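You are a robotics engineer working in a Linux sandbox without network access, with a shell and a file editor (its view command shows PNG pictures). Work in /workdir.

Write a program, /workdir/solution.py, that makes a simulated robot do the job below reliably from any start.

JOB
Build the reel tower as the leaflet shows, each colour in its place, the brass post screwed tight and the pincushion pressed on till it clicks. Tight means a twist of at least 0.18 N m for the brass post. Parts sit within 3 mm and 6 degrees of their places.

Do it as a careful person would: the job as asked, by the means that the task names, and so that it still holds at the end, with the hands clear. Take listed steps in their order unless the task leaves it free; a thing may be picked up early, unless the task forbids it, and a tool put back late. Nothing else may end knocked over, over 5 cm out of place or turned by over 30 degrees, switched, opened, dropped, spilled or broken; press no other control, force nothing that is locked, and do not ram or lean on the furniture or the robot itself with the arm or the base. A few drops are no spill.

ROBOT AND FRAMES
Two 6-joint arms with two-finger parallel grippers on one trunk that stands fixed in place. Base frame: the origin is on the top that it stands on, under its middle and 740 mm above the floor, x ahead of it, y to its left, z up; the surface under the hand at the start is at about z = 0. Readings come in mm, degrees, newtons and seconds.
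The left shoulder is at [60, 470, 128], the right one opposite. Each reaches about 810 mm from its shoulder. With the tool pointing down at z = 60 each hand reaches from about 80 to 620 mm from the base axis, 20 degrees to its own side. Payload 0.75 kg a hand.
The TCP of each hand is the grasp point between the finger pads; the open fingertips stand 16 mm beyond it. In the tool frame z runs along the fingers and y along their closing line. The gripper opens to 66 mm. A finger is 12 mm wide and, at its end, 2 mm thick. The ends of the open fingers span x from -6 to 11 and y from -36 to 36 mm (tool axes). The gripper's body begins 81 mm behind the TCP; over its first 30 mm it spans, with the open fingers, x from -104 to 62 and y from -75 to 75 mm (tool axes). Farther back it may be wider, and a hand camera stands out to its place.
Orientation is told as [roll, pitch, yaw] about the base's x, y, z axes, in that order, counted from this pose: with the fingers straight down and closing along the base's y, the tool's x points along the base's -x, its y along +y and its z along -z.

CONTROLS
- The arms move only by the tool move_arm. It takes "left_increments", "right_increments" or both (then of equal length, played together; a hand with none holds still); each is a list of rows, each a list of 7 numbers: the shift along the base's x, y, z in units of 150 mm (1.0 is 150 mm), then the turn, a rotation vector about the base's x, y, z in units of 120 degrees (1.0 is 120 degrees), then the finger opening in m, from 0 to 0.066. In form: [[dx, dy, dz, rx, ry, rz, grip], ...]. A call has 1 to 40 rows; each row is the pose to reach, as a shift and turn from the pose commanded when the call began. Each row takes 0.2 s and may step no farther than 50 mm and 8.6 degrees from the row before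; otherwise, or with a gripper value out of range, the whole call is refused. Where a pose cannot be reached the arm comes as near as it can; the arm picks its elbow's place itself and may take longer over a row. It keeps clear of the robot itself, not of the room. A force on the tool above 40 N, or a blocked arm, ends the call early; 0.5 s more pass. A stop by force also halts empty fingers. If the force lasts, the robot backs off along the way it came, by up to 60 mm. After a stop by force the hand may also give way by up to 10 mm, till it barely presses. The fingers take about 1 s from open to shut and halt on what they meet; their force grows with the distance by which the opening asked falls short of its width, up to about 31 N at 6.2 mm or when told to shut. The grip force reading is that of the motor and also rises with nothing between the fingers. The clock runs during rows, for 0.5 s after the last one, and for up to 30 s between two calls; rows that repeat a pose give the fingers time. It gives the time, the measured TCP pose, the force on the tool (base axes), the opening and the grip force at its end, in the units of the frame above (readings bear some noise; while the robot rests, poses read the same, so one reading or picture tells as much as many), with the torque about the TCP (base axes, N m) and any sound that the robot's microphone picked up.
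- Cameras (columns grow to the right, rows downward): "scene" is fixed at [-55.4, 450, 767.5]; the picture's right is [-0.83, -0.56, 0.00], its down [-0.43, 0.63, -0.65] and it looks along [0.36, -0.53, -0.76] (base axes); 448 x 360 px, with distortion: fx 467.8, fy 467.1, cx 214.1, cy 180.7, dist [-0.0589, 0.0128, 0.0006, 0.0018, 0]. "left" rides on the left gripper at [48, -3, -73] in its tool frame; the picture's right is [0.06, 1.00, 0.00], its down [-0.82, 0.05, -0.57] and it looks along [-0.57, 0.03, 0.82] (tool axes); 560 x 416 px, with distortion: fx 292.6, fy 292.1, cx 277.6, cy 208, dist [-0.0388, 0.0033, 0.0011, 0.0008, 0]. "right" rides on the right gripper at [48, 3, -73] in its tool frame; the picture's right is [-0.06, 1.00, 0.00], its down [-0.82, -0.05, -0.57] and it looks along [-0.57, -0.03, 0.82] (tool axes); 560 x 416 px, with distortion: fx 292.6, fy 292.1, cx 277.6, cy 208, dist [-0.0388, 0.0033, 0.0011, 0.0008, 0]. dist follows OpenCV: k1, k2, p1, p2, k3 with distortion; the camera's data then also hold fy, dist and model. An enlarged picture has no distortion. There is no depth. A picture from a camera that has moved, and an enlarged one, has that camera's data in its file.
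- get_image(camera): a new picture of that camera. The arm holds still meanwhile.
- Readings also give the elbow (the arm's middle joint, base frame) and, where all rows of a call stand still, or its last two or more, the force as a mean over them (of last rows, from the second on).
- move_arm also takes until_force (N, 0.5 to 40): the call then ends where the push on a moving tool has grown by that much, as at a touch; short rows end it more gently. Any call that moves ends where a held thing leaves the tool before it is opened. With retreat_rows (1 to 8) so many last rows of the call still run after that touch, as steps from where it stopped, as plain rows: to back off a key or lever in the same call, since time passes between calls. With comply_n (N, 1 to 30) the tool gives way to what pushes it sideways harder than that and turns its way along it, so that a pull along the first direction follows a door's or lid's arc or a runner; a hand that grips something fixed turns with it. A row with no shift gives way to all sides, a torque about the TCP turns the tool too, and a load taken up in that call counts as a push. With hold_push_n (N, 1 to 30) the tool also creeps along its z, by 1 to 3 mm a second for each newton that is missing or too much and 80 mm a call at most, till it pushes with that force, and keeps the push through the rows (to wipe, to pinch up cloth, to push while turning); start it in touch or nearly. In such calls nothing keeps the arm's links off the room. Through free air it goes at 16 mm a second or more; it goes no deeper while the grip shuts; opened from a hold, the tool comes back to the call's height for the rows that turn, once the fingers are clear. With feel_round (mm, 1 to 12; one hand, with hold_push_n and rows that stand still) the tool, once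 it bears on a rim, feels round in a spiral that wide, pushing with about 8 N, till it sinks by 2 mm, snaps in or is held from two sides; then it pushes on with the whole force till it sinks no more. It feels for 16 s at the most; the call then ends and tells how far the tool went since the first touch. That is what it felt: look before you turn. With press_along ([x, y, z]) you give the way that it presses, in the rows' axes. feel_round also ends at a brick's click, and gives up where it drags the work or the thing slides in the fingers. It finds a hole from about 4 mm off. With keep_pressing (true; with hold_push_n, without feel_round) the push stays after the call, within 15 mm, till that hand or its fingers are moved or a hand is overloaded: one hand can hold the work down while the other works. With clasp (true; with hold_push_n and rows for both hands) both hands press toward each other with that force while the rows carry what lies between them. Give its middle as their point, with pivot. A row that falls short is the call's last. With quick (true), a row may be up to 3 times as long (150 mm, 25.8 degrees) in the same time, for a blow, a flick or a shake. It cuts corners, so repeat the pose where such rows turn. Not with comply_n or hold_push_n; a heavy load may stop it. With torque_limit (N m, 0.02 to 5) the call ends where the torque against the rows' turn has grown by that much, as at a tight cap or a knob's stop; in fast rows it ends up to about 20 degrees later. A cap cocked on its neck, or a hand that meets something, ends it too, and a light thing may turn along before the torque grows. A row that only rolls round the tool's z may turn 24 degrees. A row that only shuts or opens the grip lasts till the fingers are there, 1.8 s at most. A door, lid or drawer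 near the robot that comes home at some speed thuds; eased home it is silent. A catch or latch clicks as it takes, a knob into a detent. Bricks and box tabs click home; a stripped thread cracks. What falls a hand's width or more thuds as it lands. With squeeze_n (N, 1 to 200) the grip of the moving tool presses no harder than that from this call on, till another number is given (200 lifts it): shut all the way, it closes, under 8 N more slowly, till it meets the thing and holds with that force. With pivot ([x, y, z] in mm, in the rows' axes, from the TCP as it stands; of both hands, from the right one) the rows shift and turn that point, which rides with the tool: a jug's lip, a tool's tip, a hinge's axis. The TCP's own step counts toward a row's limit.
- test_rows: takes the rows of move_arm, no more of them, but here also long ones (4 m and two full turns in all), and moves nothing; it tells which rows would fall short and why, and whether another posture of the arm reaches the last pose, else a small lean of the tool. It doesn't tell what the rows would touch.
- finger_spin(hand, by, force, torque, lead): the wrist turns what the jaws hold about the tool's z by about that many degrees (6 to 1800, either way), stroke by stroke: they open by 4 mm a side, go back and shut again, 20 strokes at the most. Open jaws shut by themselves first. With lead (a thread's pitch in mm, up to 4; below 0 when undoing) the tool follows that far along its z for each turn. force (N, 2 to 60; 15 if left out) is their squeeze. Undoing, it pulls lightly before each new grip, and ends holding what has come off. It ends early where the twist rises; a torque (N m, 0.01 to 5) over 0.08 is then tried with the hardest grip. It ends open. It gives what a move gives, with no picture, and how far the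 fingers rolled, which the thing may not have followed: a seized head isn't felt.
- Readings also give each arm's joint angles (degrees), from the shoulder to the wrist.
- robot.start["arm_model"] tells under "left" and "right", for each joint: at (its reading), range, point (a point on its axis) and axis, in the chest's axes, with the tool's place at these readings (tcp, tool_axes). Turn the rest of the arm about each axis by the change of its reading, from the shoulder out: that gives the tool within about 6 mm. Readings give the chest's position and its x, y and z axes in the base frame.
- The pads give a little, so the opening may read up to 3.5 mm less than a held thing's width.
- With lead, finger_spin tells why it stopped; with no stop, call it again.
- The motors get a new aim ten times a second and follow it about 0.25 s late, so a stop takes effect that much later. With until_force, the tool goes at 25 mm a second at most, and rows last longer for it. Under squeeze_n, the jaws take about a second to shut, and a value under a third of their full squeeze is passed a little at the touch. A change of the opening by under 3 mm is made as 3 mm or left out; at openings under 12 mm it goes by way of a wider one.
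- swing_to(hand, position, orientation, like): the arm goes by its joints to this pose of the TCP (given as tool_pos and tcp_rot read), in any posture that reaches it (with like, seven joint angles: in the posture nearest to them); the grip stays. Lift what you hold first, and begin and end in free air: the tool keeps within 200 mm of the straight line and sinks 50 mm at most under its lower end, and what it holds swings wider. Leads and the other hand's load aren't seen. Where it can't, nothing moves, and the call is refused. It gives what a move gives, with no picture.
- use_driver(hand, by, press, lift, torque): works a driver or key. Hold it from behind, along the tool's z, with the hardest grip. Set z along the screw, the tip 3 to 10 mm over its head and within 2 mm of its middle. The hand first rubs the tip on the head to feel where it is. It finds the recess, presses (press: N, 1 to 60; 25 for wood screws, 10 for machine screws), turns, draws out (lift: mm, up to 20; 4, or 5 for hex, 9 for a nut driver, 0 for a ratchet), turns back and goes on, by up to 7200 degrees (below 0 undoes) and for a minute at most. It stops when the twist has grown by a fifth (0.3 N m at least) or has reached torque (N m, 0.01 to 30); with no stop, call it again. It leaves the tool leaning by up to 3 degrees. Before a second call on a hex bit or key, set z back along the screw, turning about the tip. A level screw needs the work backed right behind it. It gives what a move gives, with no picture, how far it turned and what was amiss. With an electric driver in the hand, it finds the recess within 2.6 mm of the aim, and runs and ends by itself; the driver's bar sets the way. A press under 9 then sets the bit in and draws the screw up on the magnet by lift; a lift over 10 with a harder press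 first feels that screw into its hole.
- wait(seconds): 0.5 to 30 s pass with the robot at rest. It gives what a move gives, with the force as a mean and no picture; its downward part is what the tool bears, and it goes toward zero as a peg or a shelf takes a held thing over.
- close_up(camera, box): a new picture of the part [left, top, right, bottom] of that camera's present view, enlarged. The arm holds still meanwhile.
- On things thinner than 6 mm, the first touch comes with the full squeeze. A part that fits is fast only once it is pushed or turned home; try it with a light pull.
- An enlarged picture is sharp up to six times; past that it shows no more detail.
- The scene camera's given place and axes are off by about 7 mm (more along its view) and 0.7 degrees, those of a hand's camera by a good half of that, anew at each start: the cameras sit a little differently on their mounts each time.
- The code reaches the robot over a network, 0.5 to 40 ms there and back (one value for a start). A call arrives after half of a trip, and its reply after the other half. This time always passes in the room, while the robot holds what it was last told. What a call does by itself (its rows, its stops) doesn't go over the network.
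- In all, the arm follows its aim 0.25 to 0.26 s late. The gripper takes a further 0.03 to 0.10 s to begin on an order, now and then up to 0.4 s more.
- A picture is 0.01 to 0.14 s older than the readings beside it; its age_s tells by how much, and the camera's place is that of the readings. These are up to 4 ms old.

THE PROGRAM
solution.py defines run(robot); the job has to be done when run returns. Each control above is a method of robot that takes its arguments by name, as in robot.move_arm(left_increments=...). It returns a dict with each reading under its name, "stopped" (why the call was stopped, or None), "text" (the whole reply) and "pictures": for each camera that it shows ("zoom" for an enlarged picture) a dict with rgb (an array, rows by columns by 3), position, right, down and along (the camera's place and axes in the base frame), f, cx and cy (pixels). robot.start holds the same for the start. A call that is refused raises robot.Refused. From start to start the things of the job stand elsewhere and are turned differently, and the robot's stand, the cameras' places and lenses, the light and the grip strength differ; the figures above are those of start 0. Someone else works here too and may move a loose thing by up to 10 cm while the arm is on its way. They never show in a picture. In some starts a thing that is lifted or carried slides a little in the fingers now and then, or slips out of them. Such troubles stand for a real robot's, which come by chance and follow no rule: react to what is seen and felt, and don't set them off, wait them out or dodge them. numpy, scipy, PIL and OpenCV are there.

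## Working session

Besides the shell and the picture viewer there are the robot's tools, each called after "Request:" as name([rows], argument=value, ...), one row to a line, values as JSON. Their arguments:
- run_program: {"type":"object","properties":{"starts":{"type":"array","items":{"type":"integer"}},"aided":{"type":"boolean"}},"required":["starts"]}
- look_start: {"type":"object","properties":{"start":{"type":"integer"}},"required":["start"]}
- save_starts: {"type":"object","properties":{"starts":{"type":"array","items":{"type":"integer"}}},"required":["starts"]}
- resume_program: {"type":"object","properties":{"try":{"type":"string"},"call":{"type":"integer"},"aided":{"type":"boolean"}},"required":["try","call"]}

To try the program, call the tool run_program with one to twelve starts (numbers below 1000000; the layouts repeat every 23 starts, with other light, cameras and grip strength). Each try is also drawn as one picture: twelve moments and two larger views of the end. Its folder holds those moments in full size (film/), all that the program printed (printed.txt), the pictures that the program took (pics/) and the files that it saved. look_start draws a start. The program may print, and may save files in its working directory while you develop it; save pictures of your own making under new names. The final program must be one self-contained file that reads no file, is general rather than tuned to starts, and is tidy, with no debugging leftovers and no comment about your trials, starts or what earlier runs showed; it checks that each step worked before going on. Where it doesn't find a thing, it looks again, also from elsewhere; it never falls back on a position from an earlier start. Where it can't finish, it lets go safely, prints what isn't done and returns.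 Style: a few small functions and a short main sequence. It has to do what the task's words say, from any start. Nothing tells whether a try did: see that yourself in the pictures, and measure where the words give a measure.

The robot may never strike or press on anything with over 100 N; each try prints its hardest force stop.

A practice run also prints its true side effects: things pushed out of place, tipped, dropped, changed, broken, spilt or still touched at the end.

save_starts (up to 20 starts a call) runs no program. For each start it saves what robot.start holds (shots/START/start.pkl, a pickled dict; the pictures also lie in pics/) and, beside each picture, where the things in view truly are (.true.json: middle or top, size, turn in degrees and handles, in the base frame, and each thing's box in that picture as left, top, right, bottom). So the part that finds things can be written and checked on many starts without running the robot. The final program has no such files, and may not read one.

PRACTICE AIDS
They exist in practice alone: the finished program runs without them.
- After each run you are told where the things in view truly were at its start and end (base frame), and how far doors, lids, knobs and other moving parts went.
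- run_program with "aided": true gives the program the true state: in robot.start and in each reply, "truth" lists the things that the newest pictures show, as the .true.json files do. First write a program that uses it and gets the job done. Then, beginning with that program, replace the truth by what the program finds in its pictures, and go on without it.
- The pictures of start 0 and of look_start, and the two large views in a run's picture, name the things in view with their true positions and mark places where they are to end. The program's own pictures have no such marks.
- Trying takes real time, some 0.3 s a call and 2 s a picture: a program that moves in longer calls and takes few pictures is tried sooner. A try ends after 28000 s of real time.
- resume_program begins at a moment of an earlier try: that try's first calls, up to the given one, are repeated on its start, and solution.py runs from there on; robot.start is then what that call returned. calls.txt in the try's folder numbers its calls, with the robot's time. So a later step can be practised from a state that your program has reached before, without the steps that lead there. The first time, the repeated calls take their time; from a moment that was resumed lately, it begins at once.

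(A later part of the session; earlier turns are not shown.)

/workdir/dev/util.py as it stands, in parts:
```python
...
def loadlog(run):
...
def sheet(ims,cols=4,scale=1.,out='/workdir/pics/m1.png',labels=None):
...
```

View /workdir/runs/035_start134/film.png

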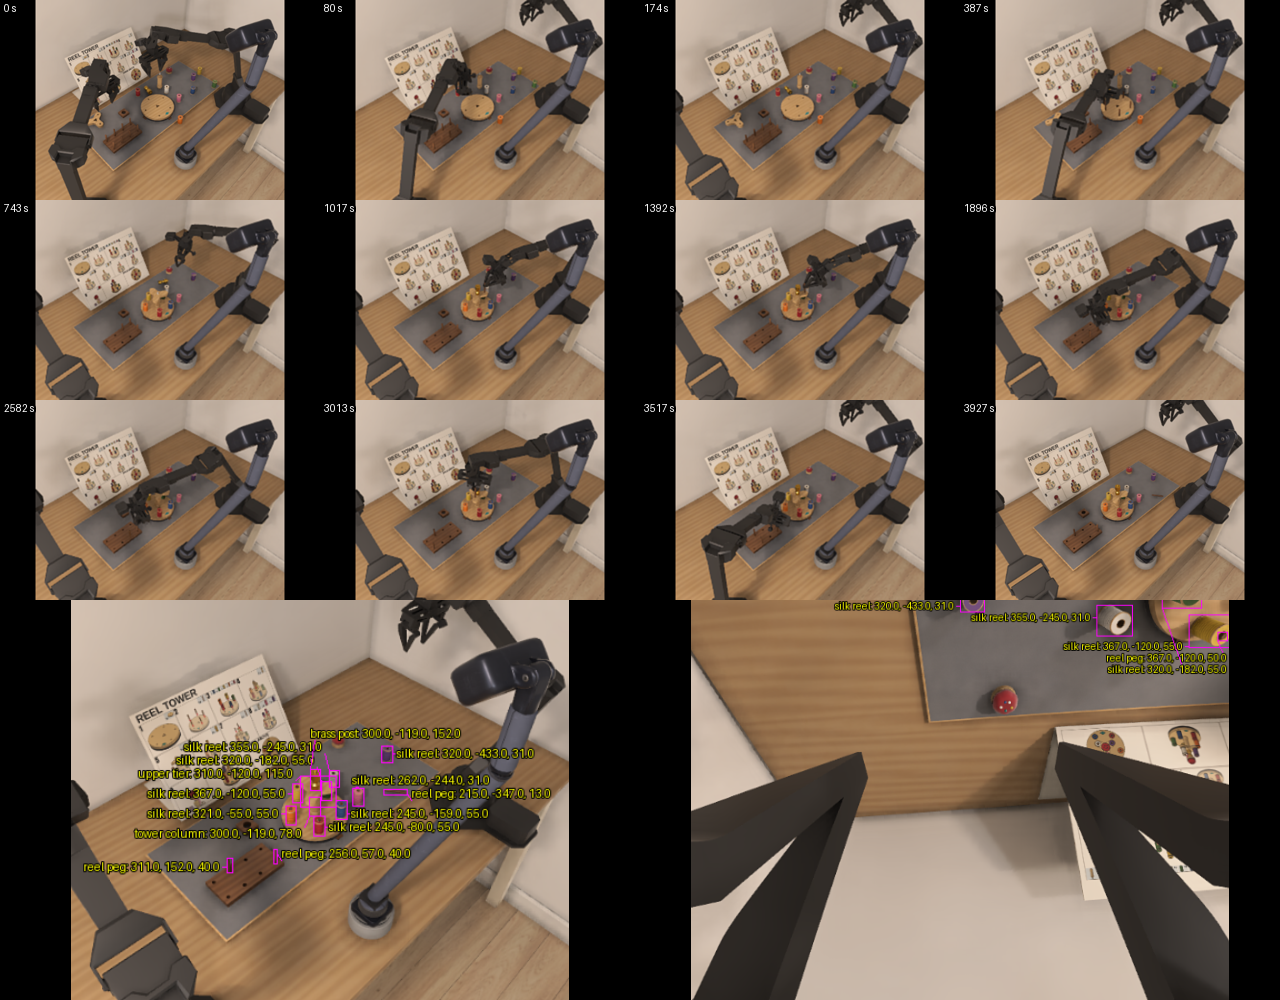

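```bash
cd /workdir && cat src/b_shapes.py
```

```text
# ------------------------------------------------------------------ shapes

def ring(radius, height, centre=(0, 0), count=24):
    return radius * heading(np.arange(count) * 360 / count) + [*centre, height]


def flat(corners, height):
    return np.c_[corners, np.full(len(corners), height)]


def box_corners(*spans):
    return np.array(list(itertools.product(*spans)), float)


class Shape:
    """Convex pieces for hiding and bumping, and the lines that a camera sees on them."""

    def __init__(self):
        self.planes, self.pieces, self.cones, self.domes = [], [], [], []
        self.corners, self.points, self.tangents, self.creases, self.skin, self.normals = np.zeros((6, 0, 3))

    def solid(self, corners, spacing=4.):
        hull = ConvexHull(corners)
        self.planes.append(np.unique(hull.equations.round(5), axis=0))
        self.pieces.append(corners[hull.vertices])
        self.corners = np.vstack(self.pieces)
        if spacing:
            triangles, random = corners[hull.simplices], np.random.default_rng(0)
            areas = length(np.cross(triangles[:, 1] - triangles[:, 0], triangles[:, 2] - triangles[:, 0]), axis=1)
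            chosen = random.choice(len(areas), int(hull.area / spacing ** 2) + 1, p=areas / areas.sum())
            self.skin = np.r_[self.skin, np.einsum("ij,ijk->ik", random.dirichlet([1, 1, 1], len(chosen)), triangles[chosen])]
            self.normals = np.r_[self.normals, hull.equations[chosen, :3]]
        return self

    def turned(self, *profile, outlined=True):
        """A convex turned piece from its (radius, height) profile."""
        self.cones += list(zip(profile, profile[1:])) if outlined else []
        return self.solid(np.vstack([ring(radius, height) for radius, height in profile]))

    def dome(self, radius, rise, height):
        """A squashed ball whose middle is at this height."""
        self.domes.append((height * Z, np.array([radius, radius, rise])))
        return self.turned(*[(radius * np.cos(angle), height + rise * np.sin(angle)) for angle in np.arange(-.5, 1.5, .2)], outlined=False)

    def prism(self, corners, low, high, spacing=4.):
        return self.solid(np.r_[flat(corners, low), flat(corners, high)], spacing)

    def line(self, points, tangents):
        self.points, self.tangents = np.r_[self.points, points], np.r_[self.tangents, unit(tangents)]
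        return self

    def circle(self, radius, height, centre=(0, 0)):
        points = ring(radius, height, centre, int(np.clip(3 * radius, 20, 120)))
        return self.line(points, np.cross(Z, points - [*centre, height]))

    def crease(self, radius, height):
        """A soft round edge, which shows only where it is part of the outline."""
        self.creases = np.r_[self.creases, ring(radius, height)]
        return self

    def edges(self, corners, closed=True, spacing=2.):
        for start, end in list(zip(corners, np.roll(corners, -1, 0)))[:None if closed else -1]:
            count = int(length(end - start) / spacing)
            steps = (np.arange(count)[:, None] + 1) / (count + 1)
            self.line(start + steps * (end - start), np.tile(end - start, (count, 1)))
        return self

    def lines_from(self, eye):
        """Points and tangents of the lines, with the outlines of turned pieces as this eye sees them."""
        creases = self.creases[self.distance(self.creases + 2 * unit(self.creases - eye)) > -.1] if self.planes else self.creases
        points, tangents = [self.points, creases], [self.tangents, unit(np.cross(Z, creases))]
        for (low_radius, low), (high_radius, high) in self.cones:
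            cosine = (low_radius + (high_radius - low_radius) * (eye[2] - low) / (high - low)) / (length(eye[:2]) + 1e-6)
            if abs(cosine) < .97:
                count = int(abs(high - low) / 1.6) + 1
                steps = (np.arange(count)[:, None] + .5) / count
                for side in heading(bearing(eye) + np.degrees(np.arccos(cosine)) * np.array([1, -1])):
                    start, end = low_radius * side + low * Z, high_radius * side + high * Z
                    points.append(start + steps * (end - start))
                    tangents.append(np.tile(unit(end - start), (count, 1)))
        for middle, radii in self.domes:
            sight = (eye - middle) / radii
            rim = moved(pose(sight / (sight @ sight), axes(sight, X + Y)), ring(np.sqrt(1 - 1 / (sight @ sight)), 0, count=48))
            points.append(middle + rim * radii)
            tangents.append(unit(np.cross(sight, rim) * radii))
        return np.vstack(points), np.vstack(tangents)

    def distance(self, points):
        """About how far the points lie outside."""
        return np.min([(points @ planes[:, :3].T + planes[:, 3]).max(-1) for planes in self.planes], 0)

    def hides(self, eye, points):
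        """Which of the points lie behind or inside, as seen from the eye."""
        hidden = np.zeros(len(points), bool)
        if not self.planes:
            return hidden
        middle, rays = self.corners.mean(0), points - eye
        nearest = eye + rays * (rays @ (middle - eye) / (rays ** 2).sum(1)).clip(0, 1)[:, None]
        near = length(nearest - middle, axis=1) < length(self.corners - middle, axis=1).max()
        points = points[near]
        for planes in self.planes if near.any() else []:
            height = points @ planes[:, :3].T + planes[:, 3] + .12
            slope = (eye - points) @ planes[:, :3].T + 1e-9
            crossing = -height / slope
            enters, leaves = np.where(slope < 0, crossing, 0).max(1), np.where(slope > 0, crossing, 1).min(1)
            hidden[near] |= np.maximum(enters, 0) < np.minimum(leaves, 1)
        return hidden


def fingers(opening, margin=0.):
    """The two fingers in the tool's frame, grown by a margin."""
    shape = Shape()
    sections = [(16, -1.5, 10.5, 0, 2.5), (-22, -19, 18, 1.5, 19), (-48, -30, 30, 3, 28), (-62, -31, 31, 4, 29)]
    for side in (1, -1):
        shape.solid(np.vstack([box_corners((back - margin, front + margin),
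                                           (side * (opening / 2 + inner - margin), side * (opening / 2 + outer + margin)),
                                           [height + margin]) for height, back, front, inner, outer in sections]), 0)
    return shape


def triangle(side, corner):
    """Corners of a triangle with cut corners, one of them on x; its sides and cuts lie that far from the middle."""
    half = (side - corner / 2) / np.sin(np.radians(60))
    return np.array([(corner * heading(angle) + sign * half * heading(angle + 90))[:2]
                     for angle in (0, 120, 240) for sign in (-1, 1)])


SOCKET, TENON = triangle(6.2, 10), triangle(5.8, 9.4)
FOOT_HOLES, TIER_HOLES = 67 * heading(np.arange(5) * 72.), 37 * heading(np.arange(3) * 120.)
MAT, MAT_TOP, FOOT_HEIGHT = np.array([[-125, -390], [205, 390]]), 9., 24.
RACK_HOLES = box_corners((-27.5, 27.5), (-72, -24, 24, 72), [0])


def foot_shape():
    """The round foot; its origin is the middle of its top, and its diamond lies toward -x."""
    shape = Shape().turned((86, -FOOT_HEIGHT), (86, 0), outlined=False).circle(86, 0).edges(flat(SOCKET, 0))
    for hole in FOOT_HOLES:
        shape.circle(4.15, 0, hole[:2])
    return shape.edges(flat([(-62.3, 0), (-70, 12.85), (-77.7, 0), (-70, -12.85)], 0))


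def slab_shape(half_x, half_y, height, hole_radius, holes):
    """The rack for the pegs, or the small block beside it."""
    corners = np.array([(1, 1), (-1, 1), (-1, -1), (1, -1)]) * [half_x, half_y]
    shape = Shape().prism(corners, 0, height).edges(flat(corners, height)).edges(flat(corners, 0))
    for hole in holes:
        shape.circle(hole_radius, height, hole[:2])
    return shape


def mat_shape():
    """The edges of the mat, about the foot that is fixed on it."""
    shape = Shape()
    for inset, height in (0, -FOOT_HEIGHT - MAT_TOP), (0, -FOOT_HEIGHT), (4, -FOOT_HEIGHT):
        low, high = MAT + [[inset], [-inset]]
        shape.edges(flat([low, (high[0], low[1]), high, (low[0], high[1])], height))
    return shape


def peg_shape():
    return Shape().turned((3, 0), (4, 1.7), (4, 60.3), (3, 62)).circle(3, 0).circle(3, 62).crease(4, 1.7).crease(4, 60.3)


def reel_shape():
    shape = Shape().turned((13, 0), (13, 3)).turned((12.2, 3), (12.2, 41)).turned((13, 41), (13, 44))
    for radius, height in [(13, .4), (11.85, 0), (5.4, 0), (12.25, 3)]:
        shape.circle(radius, height).circle(radius, 44 - height)
    return shape


def column_shape():
    shape = Shape().turned((15, 13), (15, 21), (12.5, 25)).turned((12.5, 25), (12.5, 76))
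    shape.turned((12.5, 76), (15, 80), (15, 88)).turned((2.95, 101.5), (2.95, 113.8), (2, 115))
    for radius, height in [(15, 13), (15, 21), (12.5, 25), (15, 80), (15, 88), (2, 115)]:
        shape.circle(radius, height)
    for low, high in (0, 13), (88, 101.5):
        shape.prism(TENON, low, high).edges(flat(TENON, low + .2)).edges(flat(TENON, high - .2))
        for corner in TENON:
            shape.edges(np.array([[*corner, low], [*corner, high]]), closed=False)
    return shape


def tier_shape():
    shape = Shape().turned((20, 0), (20, 14), outlined=False).edges(flat(SOCKET, 14))
    for hole in TIER_HOLES:
        arc = hole + 15 * heading(bearing(hole) + np.linspace(-90, 90, 19))
        roots = arc[[0, -1]] - .64 * hole
        shape.prism(np.r_[arc, roots][:, :2], 0, 14).circle(4.2, 14, hole[:2])
        for level in (0 * Z, 14 * Z):
            shape.line(arc + level, np.cross(Z, arc - hole))
            for side in (0, -1):
                shape.edges(np.array([roots[side], arc[side]]) + level, closed=False)
    return shape


def post_shape():
    shape = Shape().turned((11, 0), (11, 16), (7, 20)).turned((7, 20), (7, 30)).turned((7, 30), (11, 34))
    shape.turned((13, 34), (13, 52)).turned((4, 52), (4, 59), (3, 60))
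    for radius, height in [(3.8, 0), (11, 0), (11, 16), (13, 34), (13, 52), (3, 60)]:
        shape.circle(radius, height)
    return shape


def cushion_shape():
    return Shape().turned((20, 0), (20, 12), (19.5, 12.5)).circle(20, 0).circle(19.55, 12.5).dome(19.9, 14.3, 18)


@functools.cache
def hand_shape(opening):
    """Fingers, rail, both camera housings and wrist."""
    shape = fingers(opening)
    for spans in [((-35, 35), (-77, 77), (-125, -74)), ((-112, -30), (-26, 26), (-140, -85)),
                  ((30, 64), (-12, 12), (-98, -72)), ((-38, 38), (-38, 38), (-240, -125))]:
        shape.solid(box_corners(*spans), 0)
    return shape


def tilted(place, azimuth=0, tilt=0):
    """A tool pose that points down and leans toward an azimuth; at a positive tilt the camera is underneath."""
    return pose(place, turn(azimuth * Z) @ turn(-tilt * Y) @ TOOL_DOWN)


@dataclasses.dataclass(eq=False)
class Kind:
    """What parts of one make have in common."""
    shape: Shape
    grips: list = ()          # tool poses in the part's frame
    lying_grips: list = ()    # more of them, for a part on its side
    step: int = 15            # a grip may go round the part's axis by multiples of this
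    symmetry: int = 15        # the part is the same after a turn of this much
    reversible: bool = False  # both ends are alike
    flat: bool = False        # it does not lie on its side, and things may lie on it
    weight: float = .1        # N

    def middle(self):
        return (self.shape.corners[:, 2].min() + self.shape.corners[:, 2].max()) / 2 * Z

    def width(self, grip):
        """How wide the part is between the pads."""
        points = moved(inverse(grip), self.shape.skin)
        return 2 * abs(points[(abs(points[:, 0] - 4.5) < 8) & (abs(points[:, 2] - 8) < 9), 1]).max(initial=0)

    def flip(self):
        """Turns the part end for end."""
        return pose(2 * self.middle, turn(180 * X))

    def radius(self):
        return length(self.shape.corners - self.middle, axis=1).max()


def grips_at(place, azimuth=0, pad=(3, 0, 9), tilts=(0, 12, 24, 34, 44, 54, -24, -36, -46, -56)):
    """Tool poses that put this point of the pads at a place."""
    return [tilted(place, azimuth, tilt) @ inverse(pose(pad)) for tilt in tilts]


def cross_grips(heights, depth, tilts=(90, 72, 108, -90, -72, -108)):
    """Grips across a part at these heights, in which the fingertips reach only so far past its axis."""
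    grips = [grip for height in heights for grip in grips_at(height * Z, tilts=tilts)]
    ways = [np.sign(grip[0, 2]) * X for grip in grips]
    return [shifted(grip, way * (depth - (moved(grip, [(-1.5, 0, 16), (10.5, 0, 16)]) @ way).max())) for grip, way in zip(grips, ways)]


FOOT = Kind(foot_shape(), symmetry=72, flat=True)
MAT_EDGES = mat_shape()
RACK = Kind(slab_shape(42, 86.5, 12.5, 4.6, RACK_HOLES), symmetry=180, flat=True)
BLOCK = Kind(slab_shape(20.5, 20.5, 14, 10.5, [0 * X]), symmetry=90, flat=True)
PEG = Kind(peg_shape(), grips_at(44 * Z), cross_grips([44], 4.5, (54, 64, -56, -66)) + cross_grips([14, 31], 4.5),
           reversible=True, weight=0)
REEL = Kind(reel_shape(), grips_at(27 * Z), cross_grips([12, 22], 8) + [pose(22 * Z, axes(-X, Z)) @ pose([-4.5, 0, -14])],
            reversible=True)
COLUMN = Kind(column_shape(), grips_at(83 * Z), cross_grips([17, 35, 55, 83], 8), symmetry=120, weight=.3)
TIER = Kind(tier_shape(), grips_at((31, 0, 7.5), 180, (4, 0, 11.5)) + grips_at((31, 0, 7.5), 0, (4, 0, 11.5)),
            step=120, symmetry=120, flat=True)
POST = Kind(post_shape(), grips_at(42 * Z), cross_grips([40, 10], 7), weight=1.6)
CUSHION = Kind(cushion_shape(), grips_at(8 * Z, 0, (3, 0, 11)))


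@dataclasses.dataclass(eq=False)
class Part:
    name: str
    kind: Kind
    colour: str
    frame: np.ndarray = None  # None while it is not known
    last: np.ndarray = None   # where it was before that
    loose: bool = True

    def forget(self):
        if self.frame is not None:
            self.last, self.frame = self.middle, None

    @property
    def middle(self):
        return moved(self.frame, self.kind.middle)

    @property
    def lying(self):
        return bool(abs(self.frame[2, 2]) < .7)

    @property
    def corners(self):
        return moved(self.frame, self.kind.shape.corners)

    def distance(self, points):
        return self.kind.shape.distance(moved(inverse(self.frame), points))
```

```bash
cd /workdir && sed -n '218,312p' runs/035_start134/dev.txt | cut -c1-170 | grep -v twist; sed -n '440,462p' runs/035_start134/calls.txt | cut -c1-200
```

```text
== tier try 0 # 443 t 586.6 cpu 83
   v109,v110 inspect tier 0.82 [ 0.5 -0.2  0.5  0.1 -0.1  0.1]
  plan  tier 12.9 left 24 [ 47.  23. 101. -24.  45.  67.] [68. 36. 59. -1. 63.  7.] at [456. 167.  16.] [ 0. -0.  1.]
   v111 tier 0.99 [ 0.1 -0.3 -0.6 -0.1  0.1 -0.1]
   gripped # 453 t 603.8 F [-3.0, 1.2, 1.1] w 29.2 31.9  
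TROUBLE the left arm was stopped: stopped in row 11 (left hand): the held thing left the tool; the commanded pose is now the measured one
== tier try 1 # 460 t 613.1 cpu 84
   found tier 0.48 [418.  73.  26.] [0.06 0.17 0.98]
   v112,v113 inspect tier 0.51 [-0.1  0.1  0.5 -1.2  0.4 -0.3]
  plan  tier 13.4 left 24 [ 33.  28.  96.  48.  47. -84.] [68. 36. 59. -1. 63.  7.] at [418.  74.  26.] [0.07 0.2  0.98]
   v114 tier 0.73 [ 0.2 -0.4 -0.2  0.   0.  -0. ]
   gripped # 478 t 634.9 F [-5.2, 3.4, 0.7] w 29.5 31.4  
   v115 foot 1.00 [ 0.2  0.3 -0.5  0.  -0.   0. ]
   v116 tier 0.73 [ 1.3 -0.4 -0.3  0.1 -0.2 -0. ]
   v117 column 0.78 [ 0.3  0.3  0.3  0.2  0.1 -0.3]
    line [ 0.22 -0.39] 2.1
   push 0 sunk 6.3 off [ 0.1  0.  -6.3] # 490 t 651.9 F [1.3, -1.8, 2.2] w 29.5 31.6  
   home 0 left 2.0 # 491 t 652.9 F [4.5, -11.2, -0.4] w 29.5 32.0  
   home 5 left 0.4 # 492 t 653.6 F [1.0, -2.9, 10.7] w 29.5 31.8  
   v118 tier 0.77 [ 0.  -0.   0.  -0.1 -0.1 -0. ]
   given way 0.0 True
   v119 tier 0.69 [ 0.2 -0.1  0.4 -0.2 -0.1  0.2]
== brass post try 0 # 500 t 660.5 cpu 92
   v120,v121 inspect brass post 0.62 [-0.1 -0.4 -0.1 -0.2 -0.5 -1.1]
  plan  brass post 45.4 right -72 [ 43.  28.  90. -17.  55.  62.] [ 23.  15. 112.  15.  41. -51.] at [ 430. -170.   22.] [-0.97  0.22  0.06]
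   v122 brass post 0.91 [ 0.  -0.6  0.8 -0.  -0.1  0. ]
   gripped # 534 t 725.6 F [-5.0, -3.8, -0.1] w 21.4 32.5  
   v123 brass post 0.89 [ 0.7 -0.2  0.3 -0.  -0.3 -0.1]
   home 2 left 1.3 # 541 t 734.6 F [-2.0, -1.1, 2.8] w 21.4 31.8  
== brass post try 1 # 544 t 737.5 cpu 139
   v124,v125 inspect brass post 0.68 [-3.1  4.2 -3.  -4.1  2.2 -1.5]
  plan  brass post 26.5 right -36 [   9.   11.  136.   91.   37. -134.] [ 38.   8. 124.  -2.  85.   0.] at [ 424. -283.   21.] [-0.5  -0.86  0.08]
   v126 brass post 0.93 [ 0.1 -1.3  1.3 -0.1  0.  -0.1]
   gripped # 557 t 753.6 F [-1.9, -0.9, 0.7] w 25.0 32.0  
   v127 brass post 0.96 [ 0.2  0.2  0.2 -0.2 -0.4  0. ]
   home 2 left -0.1 # 565 t 764.5 F [-0.5, -1.1, 7.0] w 25.0 32.0  
== brass post try 2 # 568 t 767.4 cpu 142
   v128,v129 inspect brass post 0.81 [-0.   1.7 -1.7 -0.1 -0.3  0. ]
  plan  brass post 0.3 right 0 [ 39. -19. 146.  -3.  54.   1.] [56. 14. 83. -2. 83. -5.] at [ 217. -346.   37.] [-0.01  0.    1.  ]
   v130 brass post 0.92 [-0.4 -0.5  1.7  0.1  0.3 -0. ]
   gripped # 581 t 779.2 F [-3.6, -2.2, 2.3] w 25.0 31.9  
   v131 tier 0.84 [ 0.3  0.1  0.  -0.  -0.2  0.2]
   v132 brass post 0.91 [ 0.5 -0.2  0.4 -0.6 -0.7  0. ]
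   v133 column 0.93 [-0.   0.1  0.  -0.4  0.  -0. ]
    line [ 2.43 -1.35] 3.7
    line [ 0.92 -0.05] 3.8
    line [ 0.58 -0.78] 3.9
    line [ 0.15 -0.39] 3.9
   push 0 sunk 5.5 off [-0.8  0.2 -5.5] # 593 t 791.0 F [0.2, 0.4, 2.1] w 25.0 31.6  
   home 0 left -1.4 # 594 t 791.8 F [4.8, 6.7, 0.6] w 25.0 32.4  
   v134 brass post 0.93 [ 0.3  0.6  0.1  0.9 -0.4 -0. ]
   given way 0.3 True
   stroke at [-2.48 -2.96  3.64] # 597 t 794.1 F [3.8, 6.1, -0.8] w 25.4 14.0  
   rolled 144 [0.18, -0.24, 0.05] [-2.33 -2.05  3.64] # 598 t 800.9 F [1.3, 1.4, -3.0] w 25.4 13.7  
   stroke at [-0.16 -0.13 -0.44] # 608 t 812.1 F [0.1, -1.1, 0.8] w 25.4 9.9  
   rolled 145 [-0.07, 0.09, 0.0] [ 0.87  0.68 -1.83] # 609 t 825.6 F [0.6, 0.2, 2.4] w 25.4 9.7  
   stroke at [ 0.26 -0.3  -1.01] # 619 t 836.7 F [-1.9, -2.6, 0.7] w 25.4 9.8  
   rolled 145 [-0.12, -0.09, 0.03] [ 0.48 -0.09 -2.29] # 620 t 849.9 F [0.9, 0.1, 2.6] w 25.4 9.4  
   stroke at [ 0.25  0.28 -0.63] # 627 t 858.9 F [-1.3, -4.1, -0.6] w 25.4 9.6  
   rolled 145 [0.03, -0.17, 0.03] [-0.15  0.48 -1.84] # 628 t 870.5 F [0.7, -0.8, 0.4] w 25.4 9.4  
   stroke at [-0.65 -0.89 -1.11] # 638 t 882.3 F [-1.7, -2.1, -0.1] w 25.4 9.5  
   rolled 145 [-0.14, 0.2, -0.01] [ 0.37  0.1  -2.31] # 639 t 893.5 F [0.0, 0.6, 3.9] w 25.4 9.6  
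   stroke at [-0.03  0.89  0.73] # 647 t 903.1 F [-1.8, -3.1, 0.6] w 25.4 9.1  
   rolled -2 [0.14, 0.02, 0.01] [-0.05  0.38 -0.42] # 648 t 910.2 F [-0.5, -0.3, 0.0] w 25.4 9.6 stopped in row 19 (right hand): the torque grew by the amount asked; the 
   back [-0.16, -0.01, -0.02] # 669 t 930.9 F [1.7, 3.3, -0.1] w 25.4 9.3  
   v135 brass post 0.89 [-0.8 -0.4 -0.9  0.1  0.2 -0. ]
== peg for the white reel try 0 # 675 t 935.9 cpu 144
   v136,v137 inspect peg for the white reel 0.76 [ 2.2  4.3 -2.3  2.2 -1.2  0. ]
  plan  peg for the white reel 1.8 right 12 [66. 42. 60. -4. 65.  5.] [ 55.  -0. 104.  -1.  65.  -6.] at [314.  61.  38.] [-0.02 -0.04  1.  ]
   v138 peg for the white reel 0.99 [ 0.1 -1.4  1.3 -0.  -0.2 -0. ]
   gripped # 685 t 946.2 F [3.5, 6.8, -0.6] w 6.7 32.3  
   v139 tier 0.73 [-0.2 -0.1 -0.1 -0.   0.   1.1]
   ends 0 1.0 2.26
   v140 peg for the white reel 0.96 [-0.9 -3.   0.7 -2.3  1.8  0.1]
    line [0.4  0.08] 3.7
   push 0 sunk 0.9 off [-0.4  1.2 -0.9] # 692 t 957.2 F [-3.7, -4.1, 8.6] w 6.7 31.9  
   push 7 sunk 0.9 off [-0.3  1.3 -0.9] # 693 t 958.3 F [-2.5, -3.2, 7.1] w 6.7 32.1  
   v141 tier 0.75 [-0.2 -0.1 -0.3 -0.1 -0.1 -0.2]
   ends 0 1.0 2.24
   v142 peg for the white reel 0.94 [-1.1 -2.1  0.4 -2.5  1.3 -0. ]
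    line [0.11 0.17] 3.6
440 584.4 s move_arm
441 585.5 s move_arm
442 586.6 s wait
443 586.6 s close_up
444 589.8 s move_arm
445 590.9 s wait
446 590.9 s get_image
447 590.9 s close_up
448 596.1 s move_arm
449 599.9 s move_arm
450 600.9 s wait
451 601.0 s close_up
452 602.6 s move_arm
453 603.8 s move_arm
454 604.9 s move_arm
455 608.2 s move_arm
456 608.9 s move_arm
457 609.7 s swing_to
458 610.4 s move_arm
459 612.0 s move_arm
460 613.1 s move_arm
461 615.1 s move_arm
462 616.2 s wait
```

```bash
cd /workdir && python3 - <<'EOF'
import sys;sys.path.insert(0,'dev')
from util import *
d='runs/035_start134/'
sheet([d+f'v{n}.jpg' for n in (110,111,112,113,114,116)],3,.8)
EOF
python3 - <<'EOF'
import sys;sys.path.insert(0,'/workdir/dev')
from util import *
L=loadlog('035_start134')
for l in L:
    if 452<=l['n']<=460:
        a=l['args'];r=l.get('res') or {}
        print(l['n'],l.get('name') or l.get('call'),{k:(np.round(v,2).tolist() if not isinstance(v,(str,bool,type(None))) and np.size(v)<9 else (len(v) if isinstance(v,list) else v)) for k,v in a.items()},r.get('left_tool_pos'),r.get('left_tcp_rot'),r.get('left_grip_width'),r.get('left_contact_force'),str(r.get('stopped'))[:80], [x for x in r.get('text','').split('\n') if 'sound' in x or 'hear' in x])
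EOF
```

```text
452 move_arm {'left_increments': 5} [423.0, 171.7, 26.6] [0.4, -21.5, 4.9] 48.4 [-3.7, 3.8, 1.6] None []
453 move_arm {'left_increments': [[0.0, 0.0, 0.0, 0.0, 0.0, 0.0, 0.0]], 'squeeze_n': 200} [424.3, 170.8, 26.7] [-0.1, -21.7, 5.0] 29.2 [-3.0, 1.2, 1.1] None []
454 move_arm {'left_increments': 3} [423.9, 169.1, 55.4] [-0.3, -21.4, 4.8] 29.2 [0.2, -0.7, -4.5] None []
455 move_arm {'left_increments': 16} [385.0, 19.4, 182.5] [-2.0, -19.8, -31.7] 0.0 [-1.5, 3.5, -1.7] stopped in row 11 (left hand): the held thing left the tool; the commanded pose  []
456 move_arm {'left_increments': [[0.0, 0.0, 0.0, 0.0, 0.0, 0.0, 0.0]], 'squeeze_n': 200} [385.0, 19.4, 182.6] [-2.0, -19.8, -31.7] 0.0 [-2.2, 3.4, -1.6] None []
457 swing_to {'hand': 'left', 'position': [385.79, 18.62, 197.74], 'orientation': [-2.76, -21.5, -31.44], 'like': [56.5, 27.4, 0.0, 62.0, -6.6, 71.8, 25.4]} [385.6, 18.3, 184.8] [-2.2, -20.2, -31.7] 0.0 [3.1, -4.5, 2.9] None []
458 move_arm {'left_increments': [[-0.0, 0.01, -0.06, 0.01, 0.01, 0.0, 0.0]]} [384.8, 19.1, 183.0] [-2.0, -19.8, -31.7] 0.0 [0.2, -0.4, 0.5] None []
459 move_arm {'left_increments': [[0.0, 0.0, 0.0, 0.0, 0.0, 0.0, 0.04]], 'squeeze_n': 200} [384.5, 19.9, 182.0] [-1.9, -19.6, -31.8] 43.0 [-1.7, 3.9, 0.0] None []
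460 move_arm {'left_increments': 3} [384.1, 18.5, 205.9] [-2.1, -19.6, -32.1] 43.0 [-5.7, 7.7, -2.9] None []
```

View /workdir/pics/m1.png

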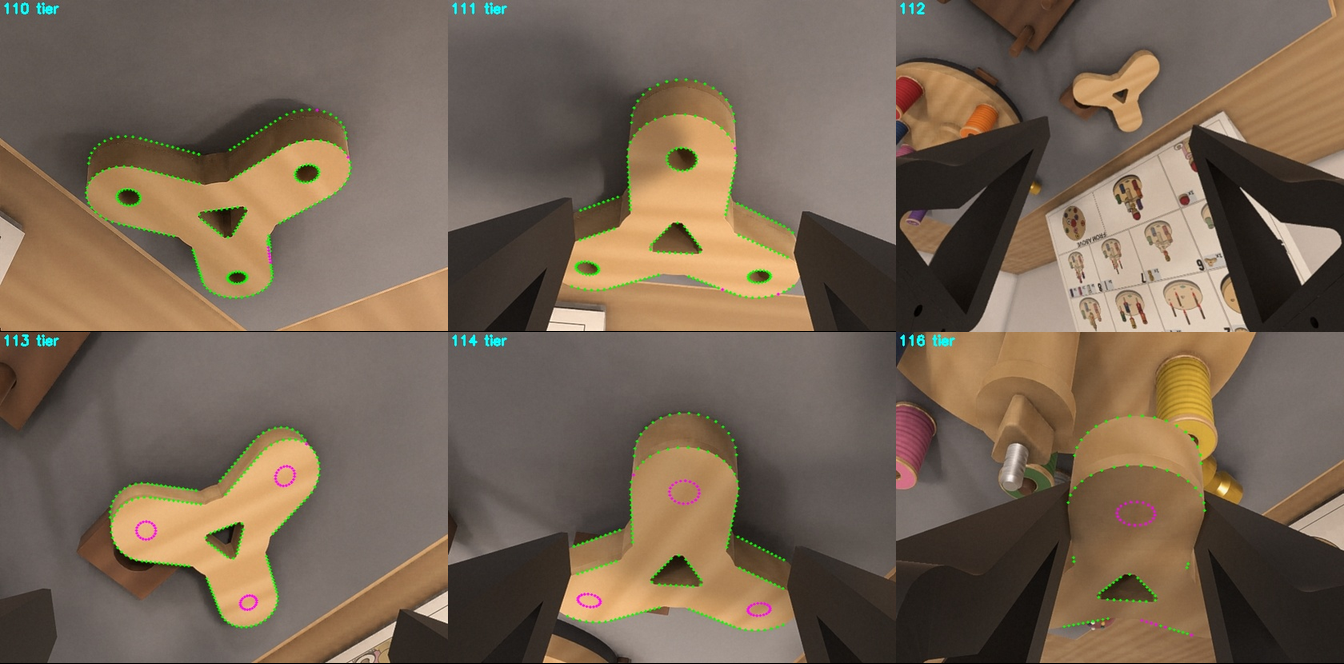

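```bash
cd /workdir && cat src/d_arm.py
```

```text
# ------------------------------------------------------------------ arms

UPPER_ARM, FOREARM, HAND = np.array([60., 0, 300]), 300., 200.
JOINT_LOW = np.array([-100, -40, 14, -168, 12, -168])  # an upper arm that leans back farther can meet the wall
JOINT_HIGH = np.array([120, 66, 170, 168, 122, 168])
PARKED = np.array([0., -20, 80, 0, 110, 0])
FOLDED = 130.  # the bend of the elbow from which the hand comes near the arm's base
WIDE_OPEN = 66.


class Arm:
    """One arm: its kinematics, the errors of its readings and camera, and its moves."""

    def __init__(self, robot, side):
        self.robot, self.side, self.sign = robot, side, 1 if side == "right" else -1
        start = robot.start
        self.shoulder = np.add(start["arm_model"][side]["point"][1], start["chest position"])
        self.errors = np.zeros(15)  # joint offsets, camera mount shift and turn, shoulder shift
        self.drift = np.eye(4)      # what is left of them at the present posture
        self.sightings = []
        # How each joint gives, in degrees: sag for each N m of load, friction, friction for each N m
        self.give = np.array([[0, .14, .1, .55, .4, 0], [.15, .1, .42, .22, .28, .2], [0, .1, 0, 0, 0, 0]]).T
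        self.doubt = np.eye(3) * (.4 * self.give[:, None] + .01) ** 2
        self.lens, self.grey = start["pictures"][side], None
        self.opening = WIDE_OPEN
        self.take_readings(start, np.array(start[side + "_joint angles"])[[0, 1, 3, 4, 5, 6]])
        camera = inverse(self.read_pose) @ self.given_camera(start["pictures"][side])
        self.given_mount = pose([47.7, 2.9 * self.sign, -72.6], camera[:3, :3])
        self.offsets = [self.read_pose[:3, :3] @ (camera - self.given_mount)[:3, 3]]
        self.aim, self.resting = None, True
        self.held, self.in_hand, self.span = None, None, 0
        self.heard = ""

    # Kinematics

    def chain(self, joints):
        """The tool's pose, and each joint's axis and place, for true joint angles."""
        rotation, place, axes_, places = np.eye(3), self.shoulder, [], []
        links = [(self.sign * Z, 0 * X), (Y, UPPER_ARM), (Y, FOREARM * X),
                 (self.sign * X, 0 * X), (Y, 0 * X), (self.sign * X, HAND * X)]
        for (axis, link), angle in zip(links, joints - np.array([0, 0, 90, 0, 0, 0])):
            axes_.append(rotation @ axis)
            places.append(place)
            rotation = rotation @ cv2.Rodrigues(axis * np.radians(angle))[0]
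            place = place + rotation @ link
        return pose(place, rotation[:, ::-1] * [-1, 1, 1]), np.array(axes_), np.array(places)

    def unchain(self, tool):
        """Joint angles that give this pose, elbow up, or None."""
        wrist = tool[:3, 3] - HAND * tool[:3, 2] - self.shoulder
        span, upper = length(wrist), length(UPPER_ARM)
        if not 60 < span < upper + FOREARM - .1:
            return None
        at_shoulder = np.degrees(np.arccos((span ** 2 + upper ** 2 - FOREARM ** 2) / (2 * span * upper)))
        at_elbow = np.degrees(np.arccos((upper ** 2 + FOREARM ** 2 - span ** 2) / (2 * upper * FOREARM)))
        crank = angle_between(UPPER_ARM, Z)
        lift, bend = angle_between(wrist, Z) - at_shoulder - crank, 180 + crank - at_elbow
        forearm = turn(bearing(wrist) * Z) @ turn((lift + bend - 90) * Y)
        rest = forearm.T @ (tool[:3, 2::-1] * [1, 1, -1])
        twist, roll = np.degrees(np.arctan2([rest[1, 0], rest[0, 1]], [-rest[2, 0], rest[0, 2]]))
        return np.array([self.sign * bearing(wrist), lift, bend,
                         self.sign * twist, angle_between(rest[:, 0], X), self.sign * roll])

    def tool_at(self, joints, errors=None):
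        """The true pose of the tool at these readings of the joints."""
        errors = self.errors if errors is None else errors
        return self.drift @ shifted(self.chain(joints + errors[:6])[0], errors[12:])

    def joints_for(self, tool):
        """The readings at which the tool truly has this pose, or None where it is out of reach."""
        joints = self.unchain(shifted(inverse(self.drift) @ tool, -self.errors[12:]))
        if joints is not None:
            joints = joints - self.errors[:6]
            return joints if ((joints > JOINT_LOW) & (joints < JOINT_HIGH)).all() else None

    def mount(self, errors=None):
        return nudged(self.given_mount, (self.errors if errors is None else errors)[6:12])

    @property
    def tool(self):
        return self.tool_at(self.joints)

    @property
    def load(self):
        """The pose of what the fingers hold."""
        return self.tool @ self.in_hand

    @property
    def holding(self):
        return self.held is not None and abs(self.width - self.span + 1.5) < 6 and self.width > 2.5

    @property
    def rolled(self):
        return self.sign * self.joints[5]

    @property
    def parked(self):
        return abs(self.joints - PARKED).max() < 5

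    def causes(self, joints, direction, push=0):
        """What makes each joint give, when it moves in this direction and the tool pushes down so hard."""
        tool, axes_, places = self.chain(joints)
        weights = [(7.8, places[1:3].mean(0), 1), (6.9, places[2:4].mean(0), 2), (8.8, moved(tool, [-10, 0, -110]), 5),
                   ((self.held.kind.weight if self.held else 0) - push, moved(tool, 10 * Z), 5)]
        load = sum(np.einsum("ij,ij->i", np.cross(middle - places, -Z), axes_) * (np.arange(6) <= last) * weight
                   for weight, middle, last in weights) / 1000
        return np.c_[load, -direction, -direction * abs(load)]

    def aim_for(self, joints, direction=np.zeros(6), push=0):
        return self.chain(joints - (self.causes(joints, direction, push) * self.give).sum(1))[0]

    def learn_give(self, joints, direction):
        """Learns from how far a free move has ended off these joint readings."""
        for k, causes in enumerate(self.causes(joints, direction)):
            if abs(direction[k]) > .99 and abs(self.joints[k] - joints[k]) < 1.5:
                gain = self.doubt[k] @ causes / (causes @ self.doubt[k] @ causes + .3 ** 2)
                self.give[k] += gain * (self.joints[k] - joints[k])
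                self.doubt[k] -= np.outer(gain, causes @ self.doubt[k])

    # Readings and pictures

    def take_readings(self, reply, near):
        """Keeps a reply, and works out the joint angles more finely than they are told."""
        self.reply = reply
        self.width = reply[self.side + "_grip_width"]
        angles = Rotation.from_euler("xyz", reply[self.side + "_tcp_rot"], degrees=True)
        self.take_pose(pose(reply[self.side + "_tool_pos"], angles.as_matrix() @ TOOL_DOWN), near)

    def take_pose(self, read_pose, near):
        self.read_pose, joints = read_pose, self.unchain(read_pose)
        self.joints = joints if joints is not None and abs(joints - near).max() < 2 else near

    def call(self, control, **arguments):
        try:
            reply = getattr(self.robot, control)(**arguments)
        except self.robot.Refused as refusal:
            self.aim = None
            raise Trouble(f"the {self.side} arm refused: {refusal}") from refusal
        self.heard += str(reply.get("heard") or "")
        self.resting = control == "wait"
        self.take_readings(reply, np.array(reply[self.side + "_joint angles"])[[0, 1, 3, 4, 5, 6]])
        return reply

    @staticmethod
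    def given_camera(picture):
        rotation = Rotation.from_matrix(np.column_stack([picture[k] for k in ("right", "down", "along")]))
        return pose(picture["position"], rotation.as_matrix())

    def box_around(self, points):
        """The part of the picture that holds these points, or None if that is most of it."""
        view = View(self.lens, self.tool @ self.mount())
        pixels = view.project(points).clip(0, view.size - 1)
        half = view.size / 2 * np.clip(((np.ptp(pixels, axis=0) + 16) / view.size).max(), 1 / 6, 1)
        middle = ((pixels.min(0) + pixels.max(0)) / 2).clip(half, view.size - half)
        return np.r_[middle - half, middle + half].round().astype(int).tolist() if half[0] < .45 * view.size[0] else None

    def look(self, points=None):
        """A picture of the hand's camera: the whole view, or an enlarged part that holds these points."""
        if not self.resting:  # a picture is older than its readings
            self.call("wait", seconds=.5)
        box = None if points is None else self.box_around(points)
        reply = self.robot.close_up(camera=self.side, box=box) if box else self.robot.get_image(camera=self.side)
        return self.view_of(reply["pictures"]["zoom" if box else self.side])

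    def view_of(self, picture):
        """A picture tells the tool's pose more finely than a reply does, but for a steady offset."""
        told = self.given_camera(picture) @ inverse(self.given_mount)
        self.offsets.append(told[:3, 3] - self.reply[self.side + "_tool_pos"])
        self.take_pose(shifted(told, -np.median(self.offsets, 0)), self.joints)
        return View(picture, self.tool @ self.mount(), [(fingers(self.width + 1.3, 1.3), self.tool)], self.grey)

    def misfits(self, errors, foot):
        """How badly these errors of the arm and this pose of the foot explain its sightings."""
        mount = self.mount(errors)
        gaps = [difference(foot, self.tool_at(joints, errors) @ mount @ seen) / [.4, .4, .4, .12, .12, .12]
                for joints, seen in self.sightings]
        return np.r_[np.ravel(gaps), errors / [1, .7, .7, 3, 3, 3, 4, 4, 6, .4, .4, .4, 3, 3, 1]]

    # Moves

    def restate_aim(self):
        """Gives the arm a known aim where it stands, as rows count from the last aim."""
        self.aim = self.aim_for(self.joints)
        angles = Rotation.from_matrix(self.aim[:3, :3] @ TOOL_DOWN).as_euler("xyz", degrees=True)
        self.call("swing_to", hand=self.side, position=self.aim[:3, 3].tolist(), orientation=angles.tolist(),
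                  like=self.reply[self.side + "_joint angles"])

    def rows(self, changes):
        return {self.side + "_increments": [[*(change[:3] / 150), *(change[3:] / 120), self.opening / 1000] for change in changes]}

    def admits(self, tool):
        """Whether the robot, which has its own rule for keeping clear of its base, lets the hand take this pose."""
        joints, bend = self.joints_for(tool), np.eye(6)[2]
        if joints[2] > FOLDED:
            path = [*np.linspace(self.joints, joints - 40 * bend, 20), *np.linspace(joints - 40 * bend, joints + bend, 10)]
            changes = [difference(self.read_pose if self.aim is None else self.aim, self.chain(step)[0]) for step in path]
            with contextlib.suppress(self.robot.Refused):
                return f"{len(path)} (row" not in self.robot.test_rows(**self.rows(changes))["text"]
        return True

    def send(self, changes, **options):
        """One call of rows, each a change from the present aim."""
        reply = self.call("move_arm", **self.rows(changes), **options)
        short = "out of reach" in reply["text"]
        self.aim = None if reply["stopped"] or short or self.aim is None else nudged(self.aim, changes[-1])
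        if short:
            raise Trouble(f"the {self.side} hand falls short")
        return reply

    def follow(self, path, push=None):
        """Goes through joint readings, aiming off for sag and friction; `push` (N) is for moves that touch."""
        if self.aim is None:
            self.restate_aim()
        aims, last = [self.aim], self.joints
        for joints in path:
            direction, last = np.tanh((joints - last) / .05), joints
            change = difference(aims[-1], self.aim_for(joints, direction, push or 0))
            count = int(max(length(change[:3]) / 45, length(change[3:]) / 8.2)) + 1
            aims += [nudged(aims[-1], change * k / count) for k in range(1, count + 1)]
        for first in range(1, len(aims), 20):
            reply = self.send([difference(self.aim, aim) for aim in aims[first:first + 20]])
            if reply["stopped"]:
                raise Trouble(f"the {self.side} arm was stopped: {reply['stopped']}")
        if push is None:
            self.learn_give(last, direction)
            self.aim = self.aim if abs(self.joints - last).max() < 3 else None
        note("follow", self, last, direction, push)  # dev

    def joint_path(self, start, end):
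        change = difference(self.chain(start)[0], self.chain(end)[0])
        count = int(np.ceil(max(length(change[:3]) / 34, length(change[3:]) / 6.5, abs(end - start).max() / 6.5) - .001))
        return [start + (end - start) * k / count for k in range(1, count + 1)]

    def line_path(self, start, end, step=15):
        """Joint readings along a straight line of the tool, or None where it leaves the reach."""
        change = difference(start, end)
        count = int(max(length(change[:3]) / step, length(change[3:]) / 5)) + 1
        path = [self.joints_for(nudged(start, change * k / count)) for k in range(1, count + 1)]
        if all(joints is not None for joints in path) and abs(np.diff(path, axis=0)).max(initial=0) < 40:
            return path

    def glide(self, tool, step=12, within=None, push=None):
        """Takes the tool straight to a pose, and corrects till it is within so many millimetres."""
        path = self.line_path(self.tool, tool, step)
        if path is None:
            raise Trouble(f"the {self.side} hand cannot reach there")
        self.follow(path, push)
        for _ in range(4 if within else 0):
            if length(self.tool[:3, 3] - tool[:3, 3]) > within:
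                self.follow(path[-1:], push)

    def levers(self, point):
        """How a point that rides with the tool moves for a degree of each joint."""
        _, axes_, places = self.chain(self.joints + self.errors[:6])
        return np.cross(np.radians(axes_), point - places)

    def line_up(self, mouth, gap, within):
        """Brings the load's lower end to where lowering the shoulder alone takes it to the mouth.

        Only the wrist is used, as joints at rest are held exactly by their friction.
        """
        for _ in range(10):
            tip = self.load[:3, 3]
            levers = self.levers(tip)
            down = levers[1] / -levers[1, 2]
            slant = levers[3:5] + levers[3:5, 2:] * down
            miss = (mouth - tip - (tip - mouth)[2] * down)[:2]
            note("line_up", miss, (tip - mouth)[2])  # dev
            if length(miss) < within:
                break
            change = np.zeros(6)
            change[3:5] = np.linalg.solve(slant[:, :2].T, miss).clip(-1.5, 1.5)
            change[3:5] *= abs(change[3:5]) * length(slant, axis=1) > .5 * within
            height = (tip + change @ levers - mouth)[2]
            change[1] = (gap - height) / levers[1, 2] * (not .5 * gap < height < 2 * gap)
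            self.follow([self.joints + change])

    def lower_shoulder(self, depth, push):
        """Lowers the tool by the shoulder alone."""
        change = np.eye(6)[1] * depth / -self.levers(self.tool[:3, 3])[1, 2]
        self.follow([self.joints + change * k / 3 for k in (1, 2, 3)], push)

    def rise(self, height):
        """Lifts the tool straight up or, at the end of its reach, by the shoulder alone."""
        if self.line_path(self.tool, above := shifted(self.tool, height * Z)):
            self.glide(above, push=0)
        else:
            self.lower_shoulder(-height, 0)

    def roll(self, angle, step, sink=0, **options):
        """Turns the hand alone about its axis, clockwise from behind, while it aims so far down."""
        if self.aim is None:
            self.restate_aim()
        count = int(np.ceil(abs(angle) / step))
        return self.send([np.r_[-sink * min(k / 4, 1) * Z, self.aim[:3, 2] * angle * k / count] for k in range(1, count + 1)], **options)

    def relax(self):
        self.follow([self.joints], push=0)

    def grip(self, opening, squeeze=200):
        self.opening = float(np.clip(opening, 0, WIDE_OPEN))
        self.send([np.zeros(6)], squeeze_n=squeeze)
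```

```bash
cd /workdir && cat > dev/t32.py <<'EOF'
import glob,re,sys;sys.path.insert(0,'/workdir/dev')
from util import *
n=0
for d in sorted(glob.glob('/workdir/runs/0[23]*_*')):
    if not os.path.exists(d+'/dev.txt') or d.split('/')[-1]<'024': continue
    T=open(d+'/dev.txt').read();n+='pincushion try' in T
    if 'left the tool' not in T and 'no longer seen' not in T: continue
    try: L=loadlog(d.split('/')[-1])
    except Exception as e: L=[]
    ev=[(l['n'],[k for k in l['args'] if 'incre' in k][0][:-11],l['res']) for l in L if 'left the tool' in str((l.get('res') or {}).get('stopped'))]
    secs=T.split('\n== ')[1:]
    for k,s in enumerate(secs):
        if 'left the tool' in s or 'no longer seen' in s:
            c=int(re.search(r'# (\d+)',s).group(1));e=[x for x in ev if x[0]>c][:1]
            nxt=[x for x in secs[k+1:] if x.split(' try')[0]==s.split(' try')[0]]
            at=re.search(r' at (\[.*\])',nxt[0]).group(1) if nxt and ' at [' in nxt[0] else None
            print(d[-13:],s.split(' #')[0],'|',[(x[2][x[1]+'_tool_pos'][2]) for x in e],'seen' if 'no longer' in s else '',at,len(nxt))
print(n)
EOF
OMP_NUM_THREADS=1 python3 dev/t32.py; grep -h "left the tool" runs/033*/printed.txt | wc -l
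```

```text
3Traceback (most recent call last):
  File "/workdir/dev/t32.py", line 5, in <module>
    if not os.path.exists(d+'/dev.txt') or d.split('/')[-1]<'024': continue
           ^^
NameError: name 'os' is not defined. Did you mean: 'vs'? Or did you forget to import 'os'?
```

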